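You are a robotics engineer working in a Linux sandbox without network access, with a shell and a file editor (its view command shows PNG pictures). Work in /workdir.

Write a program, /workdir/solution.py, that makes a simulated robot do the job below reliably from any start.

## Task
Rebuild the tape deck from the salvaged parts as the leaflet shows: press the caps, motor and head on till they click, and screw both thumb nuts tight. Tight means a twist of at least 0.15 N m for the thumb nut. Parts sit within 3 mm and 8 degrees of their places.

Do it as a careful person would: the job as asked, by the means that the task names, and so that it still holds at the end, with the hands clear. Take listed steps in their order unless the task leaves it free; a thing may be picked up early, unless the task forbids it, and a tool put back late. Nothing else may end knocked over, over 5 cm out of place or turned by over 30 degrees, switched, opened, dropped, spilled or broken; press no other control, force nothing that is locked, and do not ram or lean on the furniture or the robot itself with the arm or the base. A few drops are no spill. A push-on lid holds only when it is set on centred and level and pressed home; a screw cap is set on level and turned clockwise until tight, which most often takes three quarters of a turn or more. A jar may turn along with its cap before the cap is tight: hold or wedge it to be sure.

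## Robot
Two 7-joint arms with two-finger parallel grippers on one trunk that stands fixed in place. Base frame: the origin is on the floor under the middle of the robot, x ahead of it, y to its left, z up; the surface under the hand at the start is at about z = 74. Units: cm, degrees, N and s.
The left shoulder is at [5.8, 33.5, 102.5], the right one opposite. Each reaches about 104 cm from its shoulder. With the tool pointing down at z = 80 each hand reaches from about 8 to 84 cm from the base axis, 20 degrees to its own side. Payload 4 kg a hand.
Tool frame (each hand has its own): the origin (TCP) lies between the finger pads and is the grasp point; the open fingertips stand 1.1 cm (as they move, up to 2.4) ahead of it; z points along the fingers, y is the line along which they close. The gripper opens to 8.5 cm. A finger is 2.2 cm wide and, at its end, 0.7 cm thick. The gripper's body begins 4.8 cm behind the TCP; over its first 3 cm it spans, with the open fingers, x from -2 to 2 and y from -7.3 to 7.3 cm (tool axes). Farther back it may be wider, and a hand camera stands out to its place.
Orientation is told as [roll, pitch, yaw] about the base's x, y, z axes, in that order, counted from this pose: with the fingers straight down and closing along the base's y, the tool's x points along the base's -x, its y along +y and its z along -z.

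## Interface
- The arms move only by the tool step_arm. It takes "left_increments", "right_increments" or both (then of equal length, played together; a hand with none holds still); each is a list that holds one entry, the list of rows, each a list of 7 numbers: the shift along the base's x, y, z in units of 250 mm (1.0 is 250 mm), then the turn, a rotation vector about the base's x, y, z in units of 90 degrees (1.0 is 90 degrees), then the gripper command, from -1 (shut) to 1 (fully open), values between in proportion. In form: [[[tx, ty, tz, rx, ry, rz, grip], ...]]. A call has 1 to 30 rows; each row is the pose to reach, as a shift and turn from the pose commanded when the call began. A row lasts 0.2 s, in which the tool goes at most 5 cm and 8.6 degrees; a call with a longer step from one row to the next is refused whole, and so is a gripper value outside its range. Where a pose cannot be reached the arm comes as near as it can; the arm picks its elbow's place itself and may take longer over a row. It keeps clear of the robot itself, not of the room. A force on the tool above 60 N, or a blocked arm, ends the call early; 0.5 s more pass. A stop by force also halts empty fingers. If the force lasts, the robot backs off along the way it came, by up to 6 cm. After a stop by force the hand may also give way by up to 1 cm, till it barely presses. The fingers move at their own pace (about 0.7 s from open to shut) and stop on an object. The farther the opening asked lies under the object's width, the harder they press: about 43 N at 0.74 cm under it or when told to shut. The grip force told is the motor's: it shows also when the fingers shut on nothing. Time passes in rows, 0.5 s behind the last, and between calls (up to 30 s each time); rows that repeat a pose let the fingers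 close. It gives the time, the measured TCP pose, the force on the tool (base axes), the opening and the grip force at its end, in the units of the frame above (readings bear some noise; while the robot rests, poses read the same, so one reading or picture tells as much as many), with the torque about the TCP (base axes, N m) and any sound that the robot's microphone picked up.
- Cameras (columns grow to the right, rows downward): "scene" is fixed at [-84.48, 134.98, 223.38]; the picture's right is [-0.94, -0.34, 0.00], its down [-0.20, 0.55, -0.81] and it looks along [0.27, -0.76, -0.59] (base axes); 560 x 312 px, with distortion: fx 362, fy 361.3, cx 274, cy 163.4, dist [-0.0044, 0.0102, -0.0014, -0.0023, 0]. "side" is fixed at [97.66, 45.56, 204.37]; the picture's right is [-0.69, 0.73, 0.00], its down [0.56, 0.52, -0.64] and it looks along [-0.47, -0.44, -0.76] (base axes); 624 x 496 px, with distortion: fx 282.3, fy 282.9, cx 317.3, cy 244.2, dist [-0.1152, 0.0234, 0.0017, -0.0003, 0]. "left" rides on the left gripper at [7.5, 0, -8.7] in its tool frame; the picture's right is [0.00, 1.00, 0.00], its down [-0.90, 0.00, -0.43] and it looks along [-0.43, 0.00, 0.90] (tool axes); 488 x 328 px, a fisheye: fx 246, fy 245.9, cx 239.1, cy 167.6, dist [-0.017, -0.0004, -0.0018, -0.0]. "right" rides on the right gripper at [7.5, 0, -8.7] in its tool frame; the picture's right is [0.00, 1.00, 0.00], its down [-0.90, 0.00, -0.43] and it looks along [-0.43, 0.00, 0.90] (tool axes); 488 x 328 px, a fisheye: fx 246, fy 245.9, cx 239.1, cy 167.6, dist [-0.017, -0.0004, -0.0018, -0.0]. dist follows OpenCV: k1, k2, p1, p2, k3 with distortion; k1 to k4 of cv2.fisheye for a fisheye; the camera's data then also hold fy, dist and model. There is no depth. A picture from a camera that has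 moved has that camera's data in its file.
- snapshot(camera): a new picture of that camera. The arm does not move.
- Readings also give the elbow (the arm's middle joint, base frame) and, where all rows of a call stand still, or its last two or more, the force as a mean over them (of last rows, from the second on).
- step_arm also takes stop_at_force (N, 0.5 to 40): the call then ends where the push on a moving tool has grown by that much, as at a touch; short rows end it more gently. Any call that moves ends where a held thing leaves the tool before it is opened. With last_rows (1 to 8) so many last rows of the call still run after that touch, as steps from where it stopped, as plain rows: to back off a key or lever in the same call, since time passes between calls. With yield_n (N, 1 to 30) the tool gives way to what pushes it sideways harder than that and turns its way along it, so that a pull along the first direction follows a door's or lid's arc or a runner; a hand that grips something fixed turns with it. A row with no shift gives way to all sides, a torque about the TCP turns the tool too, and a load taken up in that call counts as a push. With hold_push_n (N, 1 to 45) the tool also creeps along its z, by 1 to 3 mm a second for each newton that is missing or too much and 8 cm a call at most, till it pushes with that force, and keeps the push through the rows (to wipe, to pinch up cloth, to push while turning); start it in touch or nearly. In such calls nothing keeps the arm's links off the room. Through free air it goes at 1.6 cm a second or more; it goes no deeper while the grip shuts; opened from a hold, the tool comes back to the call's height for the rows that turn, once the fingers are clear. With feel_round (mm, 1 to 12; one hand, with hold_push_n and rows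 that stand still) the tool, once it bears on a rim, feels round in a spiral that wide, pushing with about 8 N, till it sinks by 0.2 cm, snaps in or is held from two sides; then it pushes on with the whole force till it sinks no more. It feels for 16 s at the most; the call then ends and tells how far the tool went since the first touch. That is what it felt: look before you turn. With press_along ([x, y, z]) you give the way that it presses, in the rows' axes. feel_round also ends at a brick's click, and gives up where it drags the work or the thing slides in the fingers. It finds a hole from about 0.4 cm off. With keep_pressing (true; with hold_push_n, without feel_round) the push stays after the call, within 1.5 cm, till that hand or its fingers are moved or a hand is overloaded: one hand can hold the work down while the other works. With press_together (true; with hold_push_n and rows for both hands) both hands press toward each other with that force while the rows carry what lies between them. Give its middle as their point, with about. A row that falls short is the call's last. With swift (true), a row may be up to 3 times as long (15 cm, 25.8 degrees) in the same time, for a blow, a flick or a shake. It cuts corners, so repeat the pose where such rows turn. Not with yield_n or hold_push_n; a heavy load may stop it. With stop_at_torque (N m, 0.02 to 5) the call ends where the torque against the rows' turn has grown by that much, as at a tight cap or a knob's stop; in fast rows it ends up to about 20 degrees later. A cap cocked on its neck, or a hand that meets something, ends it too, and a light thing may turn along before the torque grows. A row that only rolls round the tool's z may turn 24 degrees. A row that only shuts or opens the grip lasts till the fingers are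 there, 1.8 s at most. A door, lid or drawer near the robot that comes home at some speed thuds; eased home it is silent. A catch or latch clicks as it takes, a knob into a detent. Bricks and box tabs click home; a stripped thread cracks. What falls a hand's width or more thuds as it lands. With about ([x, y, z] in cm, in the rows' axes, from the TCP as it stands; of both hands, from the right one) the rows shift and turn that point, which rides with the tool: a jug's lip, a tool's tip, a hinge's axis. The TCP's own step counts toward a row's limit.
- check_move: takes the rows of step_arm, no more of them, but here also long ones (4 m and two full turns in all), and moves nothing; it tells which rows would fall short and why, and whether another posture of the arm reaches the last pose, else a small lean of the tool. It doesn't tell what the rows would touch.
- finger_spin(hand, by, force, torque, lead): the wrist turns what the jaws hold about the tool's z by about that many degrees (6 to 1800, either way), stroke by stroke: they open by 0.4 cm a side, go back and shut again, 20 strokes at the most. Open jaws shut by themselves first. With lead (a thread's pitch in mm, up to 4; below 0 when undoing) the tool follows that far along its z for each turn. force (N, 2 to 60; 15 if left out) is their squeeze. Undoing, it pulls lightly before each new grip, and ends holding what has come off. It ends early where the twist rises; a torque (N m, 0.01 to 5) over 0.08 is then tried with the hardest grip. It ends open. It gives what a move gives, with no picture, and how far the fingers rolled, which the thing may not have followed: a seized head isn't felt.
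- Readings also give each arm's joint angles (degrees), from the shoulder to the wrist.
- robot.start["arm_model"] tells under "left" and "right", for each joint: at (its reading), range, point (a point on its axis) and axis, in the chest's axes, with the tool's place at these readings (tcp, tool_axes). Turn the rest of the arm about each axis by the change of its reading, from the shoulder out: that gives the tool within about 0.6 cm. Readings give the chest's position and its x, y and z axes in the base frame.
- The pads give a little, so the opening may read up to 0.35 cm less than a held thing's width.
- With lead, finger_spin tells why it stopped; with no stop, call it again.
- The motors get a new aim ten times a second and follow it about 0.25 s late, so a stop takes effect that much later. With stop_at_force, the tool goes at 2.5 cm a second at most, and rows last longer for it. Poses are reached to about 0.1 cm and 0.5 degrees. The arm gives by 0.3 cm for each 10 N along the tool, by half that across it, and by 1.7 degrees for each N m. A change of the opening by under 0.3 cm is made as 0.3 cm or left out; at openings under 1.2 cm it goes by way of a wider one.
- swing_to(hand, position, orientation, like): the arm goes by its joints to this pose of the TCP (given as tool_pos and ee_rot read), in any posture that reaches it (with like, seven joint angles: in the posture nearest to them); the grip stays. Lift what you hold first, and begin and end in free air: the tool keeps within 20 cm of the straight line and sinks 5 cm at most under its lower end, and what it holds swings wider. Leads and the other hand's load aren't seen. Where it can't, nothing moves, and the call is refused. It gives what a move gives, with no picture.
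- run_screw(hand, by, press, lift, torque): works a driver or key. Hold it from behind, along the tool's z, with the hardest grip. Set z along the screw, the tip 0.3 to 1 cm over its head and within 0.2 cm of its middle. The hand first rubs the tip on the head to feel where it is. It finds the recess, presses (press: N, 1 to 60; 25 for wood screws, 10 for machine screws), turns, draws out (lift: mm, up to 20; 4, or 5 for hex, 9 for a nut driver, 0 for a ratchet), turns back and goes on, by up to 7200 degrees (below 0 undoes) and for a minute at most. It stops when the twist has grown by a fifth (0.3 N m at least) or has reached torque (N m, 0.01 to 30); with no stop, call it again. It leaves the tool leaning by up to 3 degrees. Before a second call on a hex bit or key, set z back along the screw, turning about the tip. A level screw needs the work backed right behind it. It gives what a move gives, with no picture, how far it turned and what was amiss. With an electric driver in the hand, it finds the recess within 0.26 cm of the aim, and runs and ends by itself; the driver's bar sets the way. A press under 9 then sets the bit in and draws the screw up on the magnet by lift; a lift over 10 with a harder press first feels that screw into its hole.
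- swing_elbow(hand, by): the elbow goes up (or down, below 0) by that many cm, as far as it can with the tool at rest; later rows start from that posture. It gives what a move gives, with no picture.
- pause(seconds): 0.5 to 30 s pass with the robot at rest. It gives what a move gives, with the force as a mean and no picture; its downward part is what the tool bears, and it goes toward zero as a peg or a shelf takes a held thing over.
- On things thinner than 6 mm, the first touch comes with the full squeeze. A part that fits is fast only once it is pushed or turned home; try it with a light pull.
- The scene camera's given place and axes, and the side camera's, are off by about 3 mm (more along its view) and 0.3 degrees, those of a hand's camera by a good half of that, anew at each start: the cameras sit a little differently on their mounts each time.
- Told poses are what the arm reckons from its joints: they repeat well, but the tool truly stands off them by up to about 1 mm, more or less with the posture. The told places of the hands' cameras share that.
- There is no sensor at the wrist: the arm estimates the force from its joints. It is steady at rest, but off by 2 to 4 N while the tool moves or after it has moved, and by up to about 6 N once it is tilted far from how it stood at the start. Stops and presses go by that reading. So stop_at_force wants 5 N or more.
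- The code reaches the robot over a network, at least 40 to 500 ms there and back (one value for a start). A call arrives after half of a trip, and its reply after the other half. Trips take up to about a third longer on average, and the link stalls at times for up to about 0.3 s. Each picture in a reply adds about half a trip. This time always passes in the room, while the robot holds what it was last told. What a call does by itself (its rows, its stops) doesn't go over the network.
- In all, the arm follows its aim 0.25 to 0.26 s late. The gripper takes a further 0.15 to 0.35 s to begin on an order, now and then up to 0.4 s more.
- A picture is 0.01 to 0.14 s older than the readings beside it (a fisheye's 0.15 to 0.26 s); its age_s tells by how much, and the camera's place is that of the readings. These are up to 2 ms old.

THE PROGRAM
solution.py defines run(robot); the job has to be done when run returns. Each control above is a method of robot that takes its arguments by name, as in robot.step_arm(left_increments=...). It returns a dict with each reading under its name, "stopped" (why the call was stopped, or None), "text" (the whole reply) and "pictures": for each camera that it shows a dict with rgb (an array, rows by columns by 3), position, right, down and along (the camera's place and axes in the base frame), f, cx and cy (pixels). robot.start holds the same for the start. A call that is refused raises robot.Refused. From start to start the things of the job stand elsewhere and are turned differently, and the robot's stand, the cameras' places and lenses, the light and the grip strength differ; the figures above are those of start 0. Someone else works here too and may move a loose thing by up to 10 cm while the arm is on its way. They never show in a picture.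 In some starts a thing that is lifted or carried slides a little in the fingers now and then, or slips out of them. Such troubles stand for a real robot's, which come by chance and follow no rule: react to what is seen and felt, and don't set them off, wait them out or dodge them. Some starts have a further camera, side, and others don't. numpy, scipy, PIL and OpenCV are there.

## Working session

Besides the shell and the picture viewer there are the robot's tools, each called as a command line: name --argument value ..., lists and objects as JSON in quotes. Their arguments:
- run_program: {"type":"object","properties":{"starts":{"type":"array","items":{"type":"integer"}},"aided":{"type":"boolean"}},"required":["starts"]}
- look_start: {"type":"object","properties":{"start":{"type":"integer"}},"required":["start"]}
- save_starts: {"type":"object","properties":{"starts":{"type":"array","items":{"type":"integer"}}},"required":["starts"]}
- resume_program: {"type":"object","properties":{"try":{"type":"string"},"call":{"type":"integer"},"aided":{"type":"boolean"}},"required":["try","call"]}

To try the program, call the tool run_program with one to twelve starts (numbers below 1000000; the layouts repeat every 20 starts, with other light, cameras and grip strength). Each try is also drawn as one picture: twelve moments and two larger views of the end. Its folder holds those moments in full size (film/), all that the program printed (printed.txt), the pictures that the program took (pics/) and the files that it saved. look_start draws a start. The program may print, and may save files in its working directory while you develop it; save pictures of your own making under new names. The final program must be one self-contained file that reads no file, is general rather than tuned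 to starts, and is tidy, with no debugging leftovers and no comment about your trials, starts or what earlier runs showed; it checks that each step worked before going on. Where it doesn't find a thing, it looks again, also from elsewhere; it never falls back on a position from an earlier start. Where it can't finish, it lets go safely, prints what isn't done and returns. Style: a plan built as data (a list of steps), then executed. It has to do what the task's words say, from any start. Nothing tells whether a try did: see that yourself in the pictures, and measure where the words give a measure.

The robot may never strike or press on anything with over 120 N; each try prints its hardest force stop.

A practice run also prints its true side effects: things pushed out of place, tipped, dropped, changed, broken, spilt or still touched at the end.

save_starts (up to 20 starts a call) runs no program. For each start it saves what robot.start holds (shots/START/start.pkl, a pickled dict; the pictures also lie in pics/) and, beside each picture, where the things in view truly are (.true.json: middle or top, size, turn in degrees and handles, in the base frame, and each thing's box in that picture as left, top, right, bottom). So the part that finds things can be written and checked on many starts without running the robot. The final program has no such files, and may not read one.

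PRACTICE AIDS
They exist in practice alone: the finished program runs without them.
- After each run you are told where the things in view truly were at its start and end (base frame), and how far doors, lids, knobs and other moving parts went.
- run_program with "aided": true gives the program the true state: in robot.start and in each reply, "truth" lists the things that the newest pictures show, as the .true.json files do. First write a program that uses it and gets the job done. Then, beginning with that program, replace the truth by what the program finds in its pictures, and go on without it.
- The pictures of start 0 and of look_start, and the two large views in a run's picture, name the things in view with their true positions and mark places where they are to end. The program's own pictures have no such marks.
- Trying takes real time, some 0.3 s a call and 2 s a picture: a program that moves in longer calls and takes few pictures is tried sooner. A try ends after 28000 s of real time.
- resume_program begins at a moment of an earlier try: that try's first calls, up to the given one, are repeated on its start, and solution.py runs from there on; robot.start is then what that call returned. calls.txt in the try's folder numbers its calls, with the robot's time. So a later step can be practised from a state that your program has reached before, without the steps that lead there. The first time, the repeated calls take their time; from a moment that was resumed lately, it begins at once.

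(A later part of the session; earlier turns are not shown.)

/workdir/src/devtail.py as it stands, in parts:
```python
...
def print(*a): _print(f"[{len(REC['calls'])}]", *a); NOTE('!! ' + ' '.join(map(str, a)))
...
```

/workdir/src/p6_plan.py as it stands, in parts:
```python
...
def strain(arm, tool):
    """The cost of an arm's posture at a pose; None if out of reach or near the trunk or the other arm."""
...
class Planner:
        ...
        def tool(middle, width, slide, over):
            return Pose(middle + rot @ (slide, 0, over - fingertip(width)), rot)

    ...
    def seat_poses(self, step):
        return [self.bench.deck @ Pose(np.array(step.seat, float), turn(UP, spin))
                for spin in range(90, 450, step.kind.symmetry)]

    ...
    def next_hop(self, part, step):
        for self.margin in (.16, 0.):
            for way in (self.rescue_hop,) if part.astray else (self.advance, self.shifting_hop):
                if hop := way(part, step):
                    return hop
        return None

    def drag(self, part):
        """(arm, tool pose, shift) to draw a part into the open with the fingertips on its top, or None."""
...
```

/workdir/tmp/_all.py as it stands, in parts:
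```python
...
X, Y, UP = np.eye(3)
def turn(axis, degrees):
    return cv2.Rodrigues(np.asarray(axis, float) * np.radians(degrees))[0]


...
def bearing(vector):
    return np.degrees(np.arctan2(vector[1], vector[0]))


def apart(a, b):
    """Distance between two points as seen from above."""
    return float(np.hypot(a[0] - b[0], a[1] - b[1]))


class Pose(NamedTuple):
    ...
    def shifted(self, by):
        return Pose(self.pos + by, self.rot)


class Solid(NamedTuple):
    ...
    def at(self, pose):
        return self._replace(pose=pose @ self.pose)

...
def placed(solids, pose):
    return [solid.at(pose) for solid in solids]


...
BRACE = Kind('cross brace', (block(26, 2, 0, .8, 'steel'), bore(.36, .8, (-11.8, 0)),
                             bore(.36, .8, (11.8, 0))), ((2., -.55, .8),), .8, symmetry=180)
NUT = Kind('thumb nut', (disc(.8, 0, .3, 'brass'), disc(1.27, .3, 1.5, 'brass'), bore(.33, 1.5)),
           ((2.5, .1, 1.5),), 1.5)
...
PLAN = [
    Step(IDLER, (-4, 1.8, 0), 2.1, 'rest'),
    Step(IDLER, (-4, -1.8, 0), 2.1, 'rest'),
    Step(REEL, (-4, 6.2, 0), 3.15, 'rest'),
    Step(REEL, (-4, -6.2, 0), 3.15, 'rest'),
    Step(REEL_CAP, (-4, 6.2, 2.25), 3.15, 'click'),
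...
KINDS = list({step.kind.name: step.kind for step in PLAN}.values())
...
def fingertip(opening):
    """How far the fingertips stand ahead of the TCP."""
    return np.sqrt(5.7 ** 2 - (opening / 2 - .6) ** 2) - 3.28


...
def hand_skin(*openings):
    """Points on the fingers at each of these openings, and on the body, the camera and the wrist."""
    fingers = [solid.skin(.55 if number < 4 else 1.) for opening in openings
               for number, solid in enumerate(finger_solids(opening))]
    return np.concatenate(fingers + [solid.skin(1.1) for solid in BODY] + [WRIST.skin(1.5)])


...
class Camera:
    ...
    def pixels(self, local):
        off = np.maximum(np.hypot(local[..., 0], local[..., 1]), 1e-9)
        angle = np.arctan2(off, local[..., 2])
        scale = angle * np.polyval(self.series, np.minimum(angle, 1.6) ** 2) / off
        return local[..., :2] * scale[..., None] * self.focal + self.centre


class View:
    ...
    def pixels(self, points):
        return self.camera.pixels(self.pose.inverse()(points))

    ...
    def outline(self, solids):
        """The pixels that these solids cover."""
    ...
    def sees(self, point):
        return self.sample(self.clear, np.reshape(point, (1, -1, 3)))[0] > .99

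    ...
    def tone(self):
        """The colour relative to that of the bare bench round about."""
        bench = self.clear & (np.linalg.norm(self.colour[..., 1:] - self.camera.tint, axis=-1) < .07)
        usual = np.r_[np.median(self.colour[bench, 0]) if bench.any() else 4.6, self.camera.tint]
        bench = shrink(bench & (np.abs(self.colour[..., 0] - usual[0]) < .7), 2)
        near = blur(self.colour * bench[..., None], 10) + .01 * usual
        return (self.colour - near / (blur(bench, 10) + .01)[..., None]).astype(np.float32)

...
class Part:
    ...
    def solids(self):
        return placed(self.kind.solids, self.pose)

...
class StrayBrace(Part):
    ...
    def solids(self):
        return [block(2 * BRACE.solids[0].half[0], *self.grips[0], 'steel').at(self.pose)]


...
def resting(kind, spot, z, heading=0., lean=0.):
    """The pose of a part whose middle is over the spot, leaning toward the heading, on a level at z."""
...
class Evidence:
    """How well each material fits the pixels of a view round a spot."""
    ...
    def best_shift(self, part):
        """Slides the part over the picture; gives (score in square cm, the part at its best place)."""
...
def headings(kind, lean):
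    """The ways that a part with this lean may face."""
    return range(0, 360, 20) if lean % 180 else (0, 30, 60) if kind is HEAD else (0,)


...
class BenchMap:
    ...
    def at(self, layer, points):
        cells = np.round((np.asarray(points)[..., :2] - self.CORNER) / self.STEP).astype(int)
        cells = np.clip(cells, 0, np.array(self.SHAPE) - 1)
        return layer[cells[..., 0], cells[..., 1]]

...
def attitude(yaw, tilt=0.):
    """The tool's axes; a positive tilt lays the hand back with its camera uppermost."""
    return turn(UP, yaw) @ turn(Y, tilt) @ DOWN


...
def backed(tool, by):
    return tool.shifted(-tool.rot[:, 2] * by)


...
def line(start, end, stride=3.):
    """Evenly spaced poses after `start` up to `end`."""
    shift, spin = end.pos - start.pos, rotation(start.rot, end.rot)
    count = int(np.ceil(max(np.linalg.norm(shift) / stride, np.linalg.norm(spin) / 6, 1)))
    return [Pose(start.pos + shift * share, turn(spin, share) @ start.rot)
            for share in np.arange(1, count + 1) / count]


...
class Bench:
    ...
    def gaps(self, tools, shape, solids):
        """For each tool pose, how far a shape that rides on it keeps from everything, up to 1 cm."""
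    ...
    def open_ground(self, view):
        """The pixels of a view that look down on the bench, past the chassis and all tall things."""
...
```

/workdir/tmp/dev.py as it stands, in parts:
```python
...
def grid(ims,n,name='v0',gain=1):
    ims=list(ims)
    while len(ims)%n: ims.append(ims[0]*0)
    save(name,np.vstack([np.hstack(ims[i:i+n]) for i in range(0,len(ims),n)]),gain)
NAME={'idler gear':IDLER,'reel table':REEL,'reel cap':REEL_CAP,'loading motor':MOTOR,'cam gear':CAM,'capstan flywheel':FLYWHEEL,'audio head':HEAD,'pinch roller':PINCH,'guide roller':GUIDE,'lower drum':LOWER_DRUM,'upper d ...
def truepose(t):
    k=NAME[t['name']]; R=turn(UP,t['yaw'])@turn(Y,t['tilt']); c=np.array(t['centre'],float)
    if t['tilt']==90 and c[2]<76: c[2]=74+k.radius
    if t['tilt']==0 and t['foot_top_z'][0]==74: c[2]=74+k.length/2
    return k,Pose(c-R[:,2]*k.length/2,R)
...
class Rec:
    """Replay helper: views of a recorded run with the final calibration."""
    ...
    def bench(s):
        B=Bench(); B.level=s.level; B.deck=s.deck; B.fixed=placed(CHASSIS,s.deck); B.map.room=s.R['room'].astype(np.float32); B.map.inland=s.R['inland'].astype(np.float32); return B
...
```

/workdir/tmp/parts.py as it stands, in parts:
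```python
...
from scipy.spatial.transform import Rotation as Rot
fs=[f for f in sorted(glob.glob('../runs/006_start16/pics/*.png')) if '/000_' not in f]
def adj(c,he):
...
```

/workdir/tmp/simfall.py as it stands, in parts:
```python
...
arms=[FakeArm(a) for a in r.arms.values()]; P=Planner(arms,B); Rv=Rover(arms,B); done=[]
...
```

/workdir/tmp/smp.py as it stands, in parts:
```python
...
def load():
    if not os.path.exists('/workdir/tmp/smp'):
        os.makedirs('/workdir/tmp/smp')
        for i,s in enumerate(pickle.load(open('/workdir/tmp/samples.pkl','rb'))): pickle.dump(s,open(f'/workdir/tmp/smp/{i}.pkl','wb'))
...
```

```bash
cd /workdir; for s in 115 117 120 121; do echo == $s; grep -n -A14 "plan audio head" runs/028_start$s/trace.txt | cut -d- -f2- | cut -d: -f2- | cut -c1-200 | awk '!seen[$0]++' | head -34; done
```

```text
== 115
 right stage pick (-160, -15) held [1.62 0.   1.73] open 3.1 put (-100, -15) [ 42.07 -37.45  76.9 ] cruise 78.9 7.6s
 right stage pick (-149, -15) held [ 1.62 -0.    1.73] open 3.1 put (-149, -15) [ 42.2  -42.53  76.9 ] cruise 78.9 5.7s
 right stage pick (30, -35) held [-1.37  0.    3.38] open 3.1 put (30, 55) [ 43.75 -41.63  77.07] cruise 80.3 4.0s
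 right stage pick (30, -35) held [-1.37 -0.    3.38] open 3.1 put (50, 55) [ 50.81 -51.11  77.07] cruise 80.3 4.0s
 right final pick (50, 0) held [0.   0.   3.42] open 3.1 put (90, 0) [58.24 -9.93 80.03] cruise 84.3 0.1s
 right final pick (49, 0) held [0.   0.   3.42] open 3.1 put (90, 0) [58.24 -9.93 80.03] cruise 84.3 0.1s
454    in hand [0.25 0.12 3.36] from [-0.05  0.11  3.36] w 1.6
 [0.0, -0.04, -0.07]']
460    push 10 F=[-4.  11.5 10. ] 
 it did not go on
 right final pick (139, 0) held [0.   0.   3.42] open 3.1 put (-180, 0) [58.24 -9.93 80.03] cruise 84.3 0.1s
 right final pick (140, 0) held [0.   0.   3.42] open 3.1 put (-180, 0) [58.24 -9.93 80.03] cruise 84.3 0.1s
484    in hand [0.   0.06 3.42] from [0.01 0.12 3.42] w 1.6
489    seated d=[-0.05  0.02  0.47] F=[ 1.2 -1.8  0.3] 
495    push 15 F=[-3.5 -3.3 15.5] 
496    push 22 F=[-5.3 -4.7 22.2] snap
502    pressed proud=-0.00 snap
 right final pick (-165, 0) held [0.   0.   2.66] open 3.4 put (-165, 0) [ 52.49 -14.93  79.27] cruise 87.3 0.7s
 right final pick (-165, 0) held [0.   0.   2.66] open 3.4 put (-165, 0) [ 52.49 -14.93  79.27] cruise 87.3 0.8s
518    in hand [-0.08  0.03  2.66] from [-0.07  0.03  2.66] w 1.84
522    seated d=[ 0.04  0.   -0.06] F=[1.4 0.3 1.2] 
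528    pressed proud=-0.01 
 right final pick (-135, 0) held [0.   0.   2.67] open 3.0 put (-135, 0) [53.84  0.67 79.28] cruise 85.4 1.7s
 right final pick (-135, 0) held [0.   0.   2.67] open 3.0 put (-135, 0) [53.84  0.67 79.28] cruise 85.4 0.9s
541    in hand [ 0.01 -0.04  2.71] from [ 0.02 -0.03  2.71] w 1.4
546    seated d=[ 0.05 -0.06  0.05] F=[-0.7 -0.2  0.9] 
== 117
 right stage pick (60, -30) held [-1.45  0.    3.25] open 3.1 put (100, 60) [ 59.2  -30.54  76.88] cruise 80.4 1.7s
 right stage pick (60, -30) held [-1.45  0.    3.25] open 3.1 put (100, 60) [ 59.2  -30.54  76.88] cruise 80.4 1.6s
 right final pick (100, 0) held [0.   0.   3.42] open 3.1 put (90, 0) [58.27 -9.89 80.01] cruise 84.3 0.1s
368    in hand [-0.01  0.11  3.45] from [-0.03  0.12  3.45] w 1.6
 it sank and bears again, or is held from two sides; the commanded pose is now the measured one ['the right tool went since the first touch: [-0.12, -0.02, -0.03]']
374    push 10 F=[-1.5  1.1 -1.6] 
 it did not go on
 right final pick (-170, 0) held [0.   0.   3.42] open 3.1 put (-180, 0) [58.27 -9.89 80.01] cruise 84.3 0.1s
 right final pick (-171, 0) held [0.   0.   3.42] open 3.1 put (-180, 0) [58.27 -9.89 80.01] cruise 84.3 0.0s
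396    in hand [-0.02  0.09  3.47] from [-0.03  0.09  3.47] w 1.6
 [-0.18, -0.1, -0.08]']
402    push 10 F=[0.2 2.  5.7] 
403    seated d=[-0.26  0.02  0.46] F=[ 0.4  2.4 -0.5] 
410    push 15 F=[-3.5 -1.6 14. ] 
411    push 22 F=[-4.4 -2.1 22. ] 
412    push 30 F=[-6.6 -0.6 29. ] snap
417    pressed proud=-0.05 snap
 right final pick (-180, 0) held [0.   0.   2.66] open 3.4 put (-180, 0) [ 52.53 -14.9   79.26] cruise 83.8 0.2s
430    in hand [-0.03  0.12  2.7 ] from [-0.03  0.1   2.7 ] w 1.77
435    seated d=[0.04 0.12 0.03] F=[-2.4  1.6 -0.9] 
441    pressed proud=-0.01 
 left final pick (-135, 0) held [0.   0.   2.67] open 3.0 put (-135, 0) [53.86  0.7  79.26] cruise 83.9 3.0s
== 120
 right stage pick (0, 0) held [1.67 0.   1.92] open 3.1 put (-60, 0) [ 57.19 -22.73  76.73] cruise 78.7 2.7s
 right stage pick (-2, 0) held [1.68 0.   1.92] open 3.1 put (-62, 0) [ 57.18 -22.74  76.73] cruise 78.7 3.0s
 right stage pick (118, -25) held [-1.52  0.    3.12] open 3.1 put (-82, 65) [ 59.82 -19.57  76.71] cruise 79.0 1.6s
 right stage pick (118, -25) held [-1.52  0.    3.12] open 3.1 put (-82, 65) [ 59.8  -19.58  76.71] cruise 79.0 1.1s
 right final pick (-82, 0) held [0.   0.   3.42] open 3.1 put (-90, 0) [68.21  0.3  80.03] cruise 84.3 0.1s
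375    in hand [0.06 0.09 3.48] from [0.06 0.12 3.48] w 1.59
 it sank and bears again, or is held from two sides; the commanded pose is now the measured one ['the right tool went since the first touch: [-0.17, -0.08, -0.04]']
381    push 10 F=[-0.2  1.2  0.8] 
382    seated d=[-0.27 -0.23  0.6 ] F=[0.  0.9 0.6] 
388    push 15 F=[-1.5  2.7 14.6] 
389    push 22 F=[-1.4  3.  22.2] 
390    push 30 F=[-2.7  1.8 31.2] snap
396    pressed proud=0.00 snap
 right final pick (-90, 0) held [0.   0.   2.66] open 3.4 put (-150, 0) [62.46 -4.71 79.27] cruise 83.8 0.1s
409    in hand [-0.05 -0.07  2.69] from [-0.05  0.09  2.69] w 1.83
414    seated d=[ 0.13 -0.05  0.03] F=[1.7 2.4 1.3] 
420    pressed proud=0.01 
 left final pick (-135, 0) held [0.   0.   2.67] open 3.0 put (-135, 0) [63.8  10.9  79.28] cruise 83.9 2.2s
== 121
 right stage pick (-160, -15) held [1.62 0.   1.73] open 3.1 put (-100, -15) [ 44.52 -32.39  76.91] cruise 78.9 8.9s
 right stage pick (-156, -15) held [1.62 0.   1.73] open 3.1 put (-96, -15) [ 44.5  -32.39  76.91] cruise 78.9 10.0s
 right stage pick (84, -25) held [-1.52  0.    3.12] open 3.1 put (84, 65) [ 49.72 -27.9   76.72] cruise 79.0 1.1s
 right stage pick (82, -25) held [-1.52 -0.    3.12] open 3.1 put (82, 65) [ 49.78 -27.9   76.72] cruise 79.0 1.0s
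 right final pick (82, 0) held [0.   0.   3.42] open 3.1 put (90, 0) [53.19  0.13 80.04] cruise 84.3 0.1s
404    in hand [0.   0.17 3.44] from [-0.06  0.2   3.44] w 1.61
 it sank and bears again, or is held from two sides; the commanded pose is now the measured one ['the right tool went since the first touch: [-0.11, -0.04, -0.1]']
410    push 10 F=[ 0.9 -0.6  0. ] 
 it did not go on
 right final pick (172, 0) held [0.   0.   3.42] open 3.1 put (-180, 0) [53.19  0.13 80.04] cruise 84.3 0.1s
432    in hand [-0.01  0.01  3.37] from [-0.02  0.01  3.37] w 1.61
 [0.02, -0.03, -0.14]']
438    push 10 F=[-3.   0.7  3.9] 
439    seated d=[-0.05 -0.06  0.49] F=[-1.5  1.3  0.9] 
445    push 15 F=[-3.8 -0.9 14.3] 
446    push 22 F=[-6.  -0.6 21.3] 
447    push 30 F=[-9.7 -2.5 30.4] snap
453    pressed proud=-0.03 snap
 right final pick (-180, 0) held [0.   0.   2.66] open 3.4 put (-180, 0) [47.44 -4.87 79.28] cruise 83.8 0.1s
468    in hand [0.01 0.   2.63] from [0.01 0.   2.63] w 1.85
473    seated d=[-0.02 -0.02 -0.05] F=[ 0.  -0.5  0.2] 
479    pressed proud=-0.01 
 right final pick (165, 0) held [0.   0.   2.67] open 3.0 put (165, 0) [48.78 10.73 79.29] cruise 83.9 2.7s
```

```bash
cd /workdir/tmp; cat > t1.py <<'E'
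from dev import *
r=Rec('028_start112')
P=np.array([44.8,4.8,75])
ims=[]
for n in [78,139,186,190]:
    v=r.views[n]; im=np.ascontiguousarray(np.clip(v.rgb*1.3,0,255).astype(np.uint8)); cv2.putText(im,str(n),(3,12),0,.5,(255,255,0),1); ims.append(im)
    B=r.bench(); us=B.open_ground(v)
    m=np.dstack([v.bare*200,us*200,v.bare*0]).astype(np.uint8); u=v.pixels(P).astype(int); cv2.circle(m,tuple(map(int,u)),3,(255,255,255),-1); ims.append(m)
    print(n,v.h,v.camera.tint,[ (k,np.round(v.tone[u[1]+d,u[0]+d],2)) for k,d in (('c',5),('e',12))])
grid(ims,2)
print(r.R['parts'])
E
python3 t1.py
```

```text
78 left [-0.03 -0.24] [('c', array([0.46, 0.15, 0.  ], dtype=float32)), ('e', array([0.31, 0.12, 0.01], dtype=float32))]
139 left [-0.03 -0.24] [('c', array([ 0.45,  0.17, -0.01], dtype=float32)), ('e', array([-0.05,  0.02, -0.01], dtype=float32))]
186 right [-0.09 -0.2 ] [('c', array([-0.62,  0.22, -0.09], dtype=float32)), ('e', array([ 0.24,  0.16, -0.01], dtype=float32))]
190 right [-0.09 -0.2 ] [('c', array([-0.27,  0.22, -0.11], dtype=float32)), ('e', array([ 0.32,  0.17, -0.02], dtype=float32))]
[('motor', array([44.97,  4.06, 75.8 ]), np.float64(17.59363349783427)), ('thumb nut', array([49.24, -4.43, 74.75]), np.float64(17.728746742130145)), ('reel cap', array([51.48, 36.3 , 74.65]), np.float64(17.362415109964115)), ('motor', array([76.78,  1.98, 75.25]), np.float64(18.269767361717488)), ('upper drum', array([ 64.69, -17.72,  74.8 ]), np.float64(29.90889665695703)), ('reel table', array([45.16, 28.42, 75.1 ]), np.float64(28.16227941301077)), ('reel table', array([53.55, 30.46, 75.1 ]), np.float64(28.34933011508726)), ('reel cap', array([65.93, 27.85, 74.65]), np.float64(27.87627176815577)), ('cross brace', array([72.51, 33.92, 75.8 ]), np.float64(29.44246575125371)),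 ('audio head', array([43.26, -8.75, 74.8 ]), np.float64(28.7645430388296)), ('lower drum', array([ 55.63, -22.51,  74.9 ]), np.float64(29.199965609901007)), ('thumb nut', array([ 47.81, -20.15,  74.75]), np.float64(28.131265104411614)), ('guide roller', array([ 53.98, -16.32,  75.2 ]), np.float64(25.990015706770723)), ('drum cap', array([ 55.04, -39.93,  74.7 ]), np.float64(31.188466110894165)), ('pinch roller', array([ 44.44, -34.99,  75.05]), np.float64(28.89274929952803)), ('flywheel', array([ 77.09, -37.27,  75.1 ]), np.float64(23.938492837160386)), ('guide roller', array([47.5 , 12.15, 75.2 ]), np.float64(18.415239477360892)), ('cam gear', array([44.47, 19.97, 75.05]), np.float64(22.578217634136244)), ('thing', array([43.61,  5.51, 75.2 ]), 99.0), ('thing', array([82.3 , 23.74, 75.2 ]), 99.0), ('thing', array([46.21,  5.72, 75.2 ]), 99.0)]
```

View /workdir/tmp/v0.png

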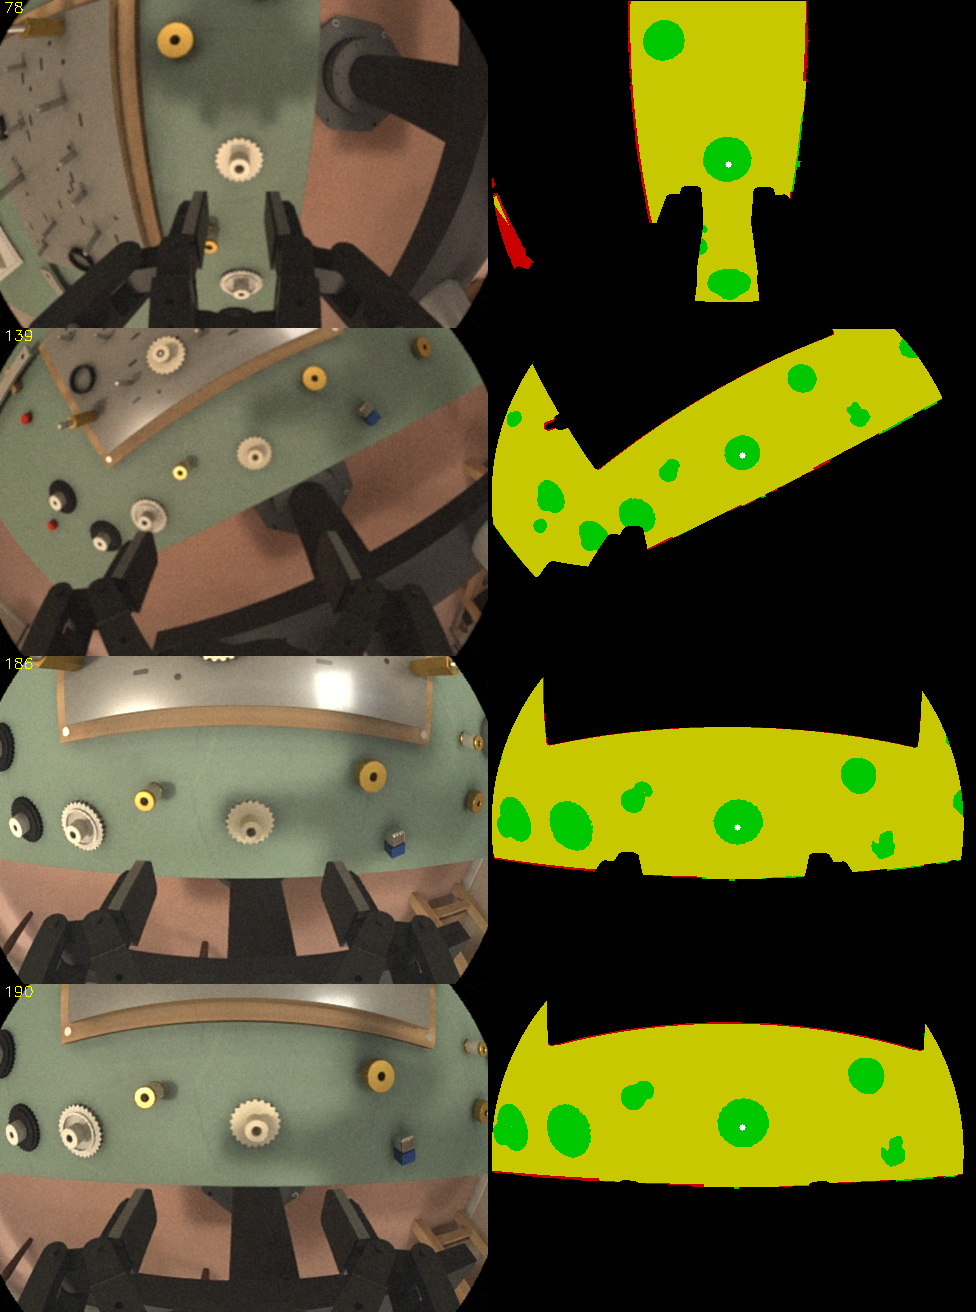

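```bash
cd /workdir/tmp; ls -d ../runs/*/rec.pkl | sed 's/..\/runs\///; s/_start.*//' | uniq -c; du -sh ../runs; cat > idn.py <<'E'
from dev import *
import multiprocessing as mp
def one(run):
    out=[]
    try: r=Rec(run)
    except Exception as e: return out
    B=r.bench(); seen={}
    for n,v in sorted(r.views.items()):
        if n<0 or not v.truth: continue
        us=None
        for t in v.truth:
            if t['name'] not in NAME or t['name']=='cross brace' or t['centre'][2]>75.9: continue
            k,pose=truepose(t); c=np.array(t['centre'],float); d=np.linalg.norm(c-v.eye)
            if (t['tilt']==90)!=k.lies or t['tilt'] not in (0,90): continue
            if d>21 or not v.sees(c)[0] or apart(c,v.tool.pos)<1 and v.tool.pos[2]<80: continue
            key=(k.name,round(c[0]),round(c[1]))
            if seen.get(key,0)>=2: continue
            if us is None: us=B.open_ground(v)
            m=v.outline(Part(k,pose).solids)
            if (m&us).sum()<.95*m.sum(): continue
            seen[key]=seen.get(key,0)+1
            ev=Evidence(v,us,np.array([*c[:2],75.]),4.6); S={}
            for kind in KINDS:
                if kind is BRACE: continue
                for lean in ([0.,90.] if kind.lies else [0.]):
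                    g=[ev.best_shift(Part(kind,resting(kind,c,B.level,h,lean))) for h in headings(kind,lean)]
                    S[kind.name+('^' if kind.lies and lean==0 else '')]=ev.best_shift(max(g,key=lambda p:p[0])[1])[0]
            out.append((run,n,k.name,d,S))
    return out
if __name__=='__main__':
    runs=[os.path.basename(os.path.dirname(p)) for p in sorted(glob.glob('../runs/02[1-8]*/rec.pkl'))]
    with mp.Pool(2) as p: R=sum(p.map(one,runs,1),[])
    pickle.dump(R,open('idn.pkl','wb')); print(len(R))
E
OMP_NUM_THREADS=1 timeout 570 python3 idn.py
```

```text
      1 012
      6 013
      1 014
      4 015
      9 016
      6 017
     12 018
      6 019
     10 022
      8 023
      8 024
      8 025
      8 026
      5 028
8.7G	../runs
1550
```

```bash
cd /workdir/tmp; cat > idn2.py <<'E'
import pickle,collections,numpy as np
R=pickle.load(open('idn.pkl','rb'))
C=collections.defaultdict(list)
for run,n,k,d,S in R:
    for o,s in S.items():
        if o!=k: C[k,o].append((s/S[k],run,n))
for (k,o),L in sorted(C.items()):
    a=np.array([x[0] for x in L])
    if np.percentile(a,97)>.8 or a.max()>1: print(f'{k:13s} as {o:13s} n {len(a):4d} med {np.median(a):.2f} p90 {np.percentile(a,90):.2f} max {a.max():.2f} wrong {(a>1).sum()}',[x[1:] for x in sorted(L)[::-1][:3] if x[0]>1])
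E
python3 idn2.py
```

```text
audio head    as cam gear      n  103 med -1.87 p90 0.00 max 2.74 wrong 2 [('023_start69', 609), ('023_start69', 613)]
audio head    as idler gear    n  103 med -0.60 p90 0.02 max 2.19 wrong 4 [('024_start83', 139), ('023_start69', 613), ('024_start83', 135)]
audio head    as lower drum    n  103 med -1.45 p90 0.01 max 2.72 wrong 2 [('023_start69', 609), ('023_start69', 613)]
audio head    as motor         n  103 med 0.30 p90 0.51 max 2.41 wrong 3 [('023_start69', 613), ('023_start69', 609), ('024_start83', 139)]
audio head    as motor^        n  103 med -0.01 p90 0.20 max 2.00 wrong 2 [('023_start69', 609), ('024_start83', 139)]
cam gear      as lower drum    n  113 med 0.80 p90 0.92 max 1.63 wrong 6 [('024_start82', 174), ('024_start82', 170), ('024_start78', 380)]
cam gear      as motor         n  113 med 0.57 p90 0.67 max 1.05 wrong 1 [('024_start82', 174)]
cam gear      as reel table    n  113 med 0.45 p90 0.47 max 1.68 wrong 2 [('024_start82', 174), ('024_start82', 170)]
cam gear      as upper drum    n  113 med 0.14 p90 0.41 max 1.04 wrong 1 [('024_start82', 174)]
drum cap      as flywheel      n   94 med -2.16 p90 -0.04 max 3.26 wrong 2 [('024_start79', 379), ('024_start79', 383)]
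drum cap      as thumb nut     n   94 med 0.31 p90 0.40 max 1.09 wrong 2 [('024_start79', 379), ('024_start79', 383)]
guide roller  as audio head    n  175 med 0.19 p90 0.44 max 1.67 wrong 2 [('023_start69', 609), ('023_start69', 613)]
guide roller  as audio head^   n  175 med 0.14 p90 0.26 max 1.91 wrong 2 [('023_start69', 609), ('023_start69', 613)]
guide roller  as cam gear      n  175 med -3.27 p90 -0.02 max 4.66 wrong 2 [('023_start69', 609), ('023_start69', 613)]
guide roller  as flywheel      n  175 med -3.00 p90 -0.00 max 1.60 wrong 2 [('024_start79', 379), ('024_start76', 159)]
guide roller  as idler gear    n  175 med -1.59 p90 0.00 max 2.37 wrong 2 [('023_start69', 609), ('023_start69', 613)]
guide roller  as lower drum    n  175 med -3.38 p90 -0.08 max 4.30 wrong 2 [('023_start69', 609), ('023_start69', 613)]
guide roller  as motor         n  175 med 0.07 p90 0.41 max 3.94 wrong 5 [('023_start69', 609), ('023_start69', 613), ('024_start76', 159)]
guide roller  as motor^        n  175 med -0.63 p90 0.02 max 3.71 wrong 4 [('023_start69', 609), ('023_start69', 613), ('025_start88', 90)]
guide roller  as pinch roller  n  175 med 0.07 p90 0.13 max 1.84 wrong 1 [('024_start76', 159)]
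guide roller  as reel table    n  175 med -3.35 p90 -0.00 max 3.68 wrong 2 [('024_start76', 159), ('023_start69', 609)]
guide roller  as upper drum    n  175 med -3.53 p90 -0.09 max 1.06 wrong 1 [('023_start69', 609)]
idler gear    as lower drum    n  187 med -0.60 p90 -0.37 max 1.24 wrong 3 [('022_start45', 88), ('025_start85', 85), ('026_start85', 85)]
idler gear    as motor         n  187 med 0.62 p90 0.74 max 1.03 wrong 1 [('028_start112', 78)]
idler gear    as motor^        n  187 med 0.64 p90 0.78 max 1.08 wrong 1 [('028_start112', 78)]
idler gear    as reel table    n  187 med -0.44 p90 -0.39 max 1.18 wrong 1 [('026_start91', 116)]
motor         as audio head^   n  120 med 0.55 p90 0.74 max 0.94 wrong 0 []
motor         as cam gear      n  120 med -0.43 p90 0.27 max 1.07 wrong 1 [('023_start75', 523)]
motor         as lower drum    n  120 med -1.03 p90 0.42 max 1.74 wrong 4 [('022_start41', 296), ('023_start75', 523), ('023_start75', 527)]
motor         as motor^        n  120 med 0.79 p90 0.85 max 1.16 wrong 2 [('023_start75', 527), ('022_start41', 296)]
pinch roller  as audio head    n   73 med 0.14 p90 0.36 max 1.49 wrong 4 [('028_start121', 351), ('024_start78', 424), ('022_start47', 203)]
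pinch roller  as audio head^   n   73 med 0.25 p90 0.73 max 1.50 wrong 2 [('028_start121', 351), ('022_start54', 341)]
pinch roller  as cam gear      n   73 med -2.43 p90 -0.05 max 2.38 wrong 2 [('024_start76', 444), ('024_start76', 448)]
pinch roller  as flywheel      n   73 med -2.14 p90 -0.12 max 1.46 wrong 1 [('024_start76', 444)]
pinch roller  as idler gear    n   73 med -1.15 p90 0.00 max 1.01 wrong 1 [('024_start76', 444)]
pinch roller  as lower drum    n   73 med -2.35 p90 -0.00 max 2.77 wrong 2 [('024_start76', 444), ('024_start76', 448)]
pinch roller  as motor         n   73 med 0.55 p90 0.81 max 2.57 wrong 5 [('024_start76', 448), ('028_start121', 351), ('024_start76', 444)]
pinch roller  as motor^        n   73 med -0.36 p90 0.29 max 2.10 wrong 1 [('024_start76', 448)]
pinch roller  as reel table    n   73 med -2.53 p90 -0.02 max 5.53 wrong 2 [('024_start76', 444), ('024_start76', 448)]
pinch roller  as upper drum    n   73 med -2.42 p90 -0.01 max 1.17 wrong 1 [('024_start76', 444)]
reel cap      as audio head^   n  144 med -0.08 p90 0.13 max 1.41 wrong 5 [('023_start67', 231), ('023_start67', 235), ('023_start67', 627)]
reel cap      as cam gear      n  144 med -1.66 p90 0.04 max 2.43 wrong 4 [('025_start88', 110), ('023_start67', 235), ('026_start84', 85)]
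reel cap      as idler gear    n  144 med -1.55 p90 0.03 max 2.56 wrong 2 [('023_start69', 116), ('023_start69', 112)]
reel cap      as lower drum    n  144 med -1.68 p90 0.03 max 2.42 wrong 8 [('023_start67', 235), ('022_start47', 85), ('025_start88', 110)]
reel cap      as motor         n  144 med -0.06 p90 1.21 max 1.96 wrong 17 [('023_start67', 235), ('025_start84', 86), ('023_start67', 231)]
reel cap      as motor^        n  144 med -0.70 p90 0.10 max 2.18 wrong 7 [('023_start67', 235), ('023_start67', 231), ('023_start67', 627)]
reel cap      as reel table    n  144 med -1.66 p90 0.00 max 1.09 wrong 1 [('022_start47', 85)]
thumb nut     as cam gear      n   90 med -1.33 p90 0.01 max 1.24 wrong 2 [('023_start75', 632), ('023_start61', 236)]
thumb nut     as flywheel      n   90 med -1.03 p90 0.44 max 4.97 wrong 2 [('023_start75', 632), ('023_start75', 628)]
thumb nut     as motor         n   90 med 0.11 p90 0.21 max 1.52 wrong 1 [('023_start61', 236)]
thumb nut     as reel table    n   90 med -1.74 p90 0.00 max 2.56 wrong 2 [('023_start61', 236), ('023_start75', 632)]
```

```bash
cd /workdir; grep -v -E "^[0-9]+ [0-9.]+ s (step_arm|swing_to|snapshot|finger_spin)$" runs/027_start117/calls.txt | head; cat runs/027_start117/printed.txt; ls runs/027_start115/pics | tail -24 | grep png; grep finger_spin runs/027_start117/calls.txt | tr '\n' ';'; grep finger_spin runs/028_start117/calls.txt | tr '\n' ';'
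```

```text
reel table: the fingers did not close on it
reel table: it is not where it was
The tape deck is rebuilt.
708_right.png
714_right.png
718_right.png
722_right.png
726_right.png
729_right.png
735_right.png
739_right.png
744_right.png
748_right.png
752_right.png
772_right.png
624 1290.2 s finger_spin;625 1350.4 s finger_spin;626 1416.0 s finger_spin;649 1515.1 s finger_spin;650 1574.5 s finger_spin;651 1639.5 s finger_spin;655 1343.2 s finger_spin;656 1404.0 s finger_spin;657 1470.2 s finger_spin;681 1568.6 s finger_spin;682 1627.9 s finger_spin;683 1693.7 s finger_spin;
```

```bash
cd /workdir/tmp; cat > t1.py <<'E'
from dev import *
fs=sorted(glob.glob('/workdir/runs/027_start115/pics/*.png'))[-6:]
ims=[]
for f in fs:
    im=np.ascontiguousarray(np.clip(cv2.imread(f)[:,:,::-1]*1.3,0,255).astype(np.uint8)); cv2.putText(im,os.path.basename(f),(3,12),0,.5,(255,255,0),1); ims.append(im)
grid(ims,3)
E
python3 t1.py
```

```text
(no output)
```

View /workdir/tmp/v0.png

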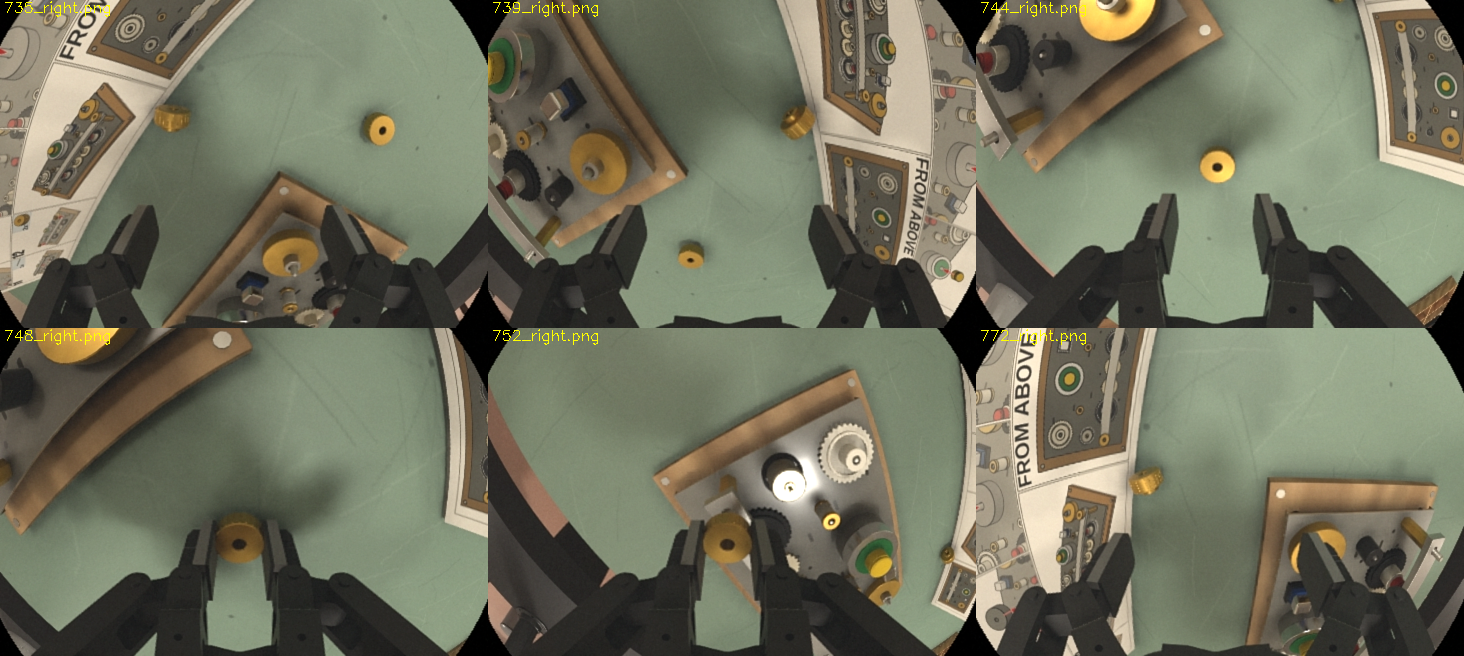

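```bash
cd /workdir/tmp; cat simfall.py | head -50; cat > leaf.py <<'E'
from dev import *
def setup(run,upto):
    r=Rec(run); B=r.bench(); arms=list(r.arms.values()); P=Planner(arms,B)
    for st in PLAN[:upto]: B.fixed=placed(st.kind.solids,P.seat_poses(st)[0])+B.fixed
    return r,B,P
if __name__=='__main__':
    r,B,P=setup('028_start115',17)
    print(B.deck.pos)
    for y in (-30,-25,-20,-10,0,10,20):
        xs=np.arange(62,80,.25); room=B.map.at(B.map.room,np.c_[xs,xs*0+y,xs*0]); print(y,xs[room==0][:1])
    for h in range(0,360,45):
        part=Part(NUT,resting(NUT,np.array([71.,-20,0]),B.level,h+17,90),0,examined=True); B.parts=[part]
        t=time.time(); hop=P.next_hop(part,PLAN[17]); d=P.drag(part)
        print(h,hop is not None,d and (d[0].name,d[1].pos,d[2]),B.map.at(B.map.room,part.middle),round(time.time()-t,1))
E
python3 leaf.py
```

```text
from simplan import *
def settle(kind,lean):
    tip={IDLER.name:68,REEL.name:74,CAM.name:75,FLYWHEEL.name:74,NUT.name:66}.get(kind.name,np.degrees(np.arctan2(kind.radius,kind.length/2)))
    if lean<tip-8: return 0.
    L=[l for l in leans(kind,True) if l>0]; return min(L,key=lambda l:abs(l-lean))
s=int(sys.argv[1]); r,B,T=world(s); rng=np.random.default_rng(s)
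arms=[FakeArm(a) for a in r.arms.values()]; P=Planner(arms,B); Rv=Rover(arms,B); done=[]
for step in PLAN:
    c=sorted(B.of_kind(step.kind),key=lambda p:p.seen_from+apart(p.middle,B.deck.pos))
    if not c: continue
    part=c[0]; kind=step.kind; out=[]
    for lean0 in leans(kind,True)[1:] if kind not in done and kind is not BRACE and not kind.lies else []:
        spots,room=B.free_spots(part); near=[q for q in spots if apart(q,B.deck.pos)<35 and B.map.at(B.map.room,q)>4 and q[0]<80]
        part.pose=resting(kind,near[rng.integers(len(near))],B.level,rng.uniform(0,360),lean0); hs=f'{lean0:.0f}:'; t=time.process_time()
        for _ in range(6):
            h=P.next_hop(part,step)
            if h is None: hs+=f'NONE{part.middle[:2]} head {bearing(part.pose.rot[:,2]):.0f}'; break
            if h.final: hs+='F'; break
            new=h.put@h.grasp.held; l=Part(kind,new).lean; l2=settle(kind,l)
            hs+=f'{l:.0f}>{l2:.0f}' +('d%.1f'%(new(load_skin(kind,Pose(np.zeros(3))))[:,2].min()-B.level))+' '
            part.pose=resting(kind,new(UP*kind.length/2),B.level,bearing(new.rot[:,1])-90 if l2<20 else bearing(new.rot[:,2]),l2)
        out.append(hs+f' {time.process_time()-t:.0f}s')
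    if out: print(s,kind.name,' | '.join(out),flush=True)
    done.append(kind); B.parts.remove(part); B.wanted.remove(kind); B.fixed=placed(kind.solids,P.seat_poses(step)[0])+B.fixed
[52.04 -5.13 76.61]
-30 [70.25]
-25 [71.25]
-20 [72.25]
-10 [74.5]
0 [76.5]
10 []
20 []
0 False None 1.25 1.7
45 False None 1.25 1.8
90 False None 1.25 2.4
135 True None 1.25 5.8
180 False None 1.25 1.8
225 False None 1.25 1.8
270 False None 1.25 2.3
315 False None 1.25 4.5
```

```bash
cd /workdir/tmp; cat > t1.py <<'E'
from leaf import *
r,B,P=setup('028_start115',17); P.margin=0
part=Part(NUT,resting(NUT,np.array([71.,-20,0]),B.level,17,90),0,examined=True); B.parts=[part]
others=B.solids(but=part)
skin = np.concatenate([solid.skin(.6) for solid in part.solids]); top = skin[skin[:, 2] > skin[:, 2].max() - .1].mean(0)
shift=3.2*turn(UP,165)[:,0]
for tilt in (0,20,35,45,-20,-35):
    out=[]
    for yaw in range(0,360,45):
        rot=attitude(bearing(shift)+yaw,tilt); tool=backed(Pose(top-shift/6,rot),fingertip(0))
        g=B.gaps([tool]+line(tool,tool.shifted(shift),.8),hand_skin(0,0),others)
        out.append(f"{yaw}:{g[0]:.1f}/{g.min():.1f}{''.join(a.name[0] for a in P.arms if strain(a,tool) is not None)}")
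    print(tilt,'  '.join(out))
E
python3 t1.py
```

```text
0 0:-1.0/-1.0r  45:-1.0/-1.0r  90:-1.0/-1.0r  135:-1.0/-1.0r  180:-0.6/-0.6r  225:-1.0/-1.0r  270:-1.0/-1.0r  315:-1.0/-1.0r
20 0:-0.5/-0.5r  45:-0.8/-0.8r  90:-1.0/-1.0r  135:-1.0/-1.0r  180:-1.0/-1.0  225:-1.0/-1.0  270:-1.0/-1.0r  315:-1.0/-1.0r
35 0:-0.1/-0.1lr  45:-0.2/-0.2  90:-1.0/-1.0r  135:-1.0/-1.0  180:-1.0/-1.0  225:-1.0/-1.0  270:-1.0/-1.0  315:-0.2/-0.2lr
45 0:0.0/0.0lr  45:-0.2/-0.2r  90:-1.0/-1.0r  135:-1.0/-1.0  180:-1.0/-1.0  225:-1.0/-1.0  270:-1.0/-1.0  315:-0.1/-0.1lr
-20 0:-1.0/-1.0  45:-1.0/-1.0  90:-1.0/-1.0r  135:-1.0/-1.0r  180:-0.5/-0.5r  225:-0.8/-0.8r  270:-1.0/-1.0r  315:-1.0/-1.0r
-35 0:-1.0/-1.0  45:-1.0/-1.0  90:-1.0/-1.0  135:-0.2/-0.2lr  180:-0.1/-0.1lr  225:-0.2/-0.2  270:-1.0/-1.0r  315:-1.0/-1.0
```

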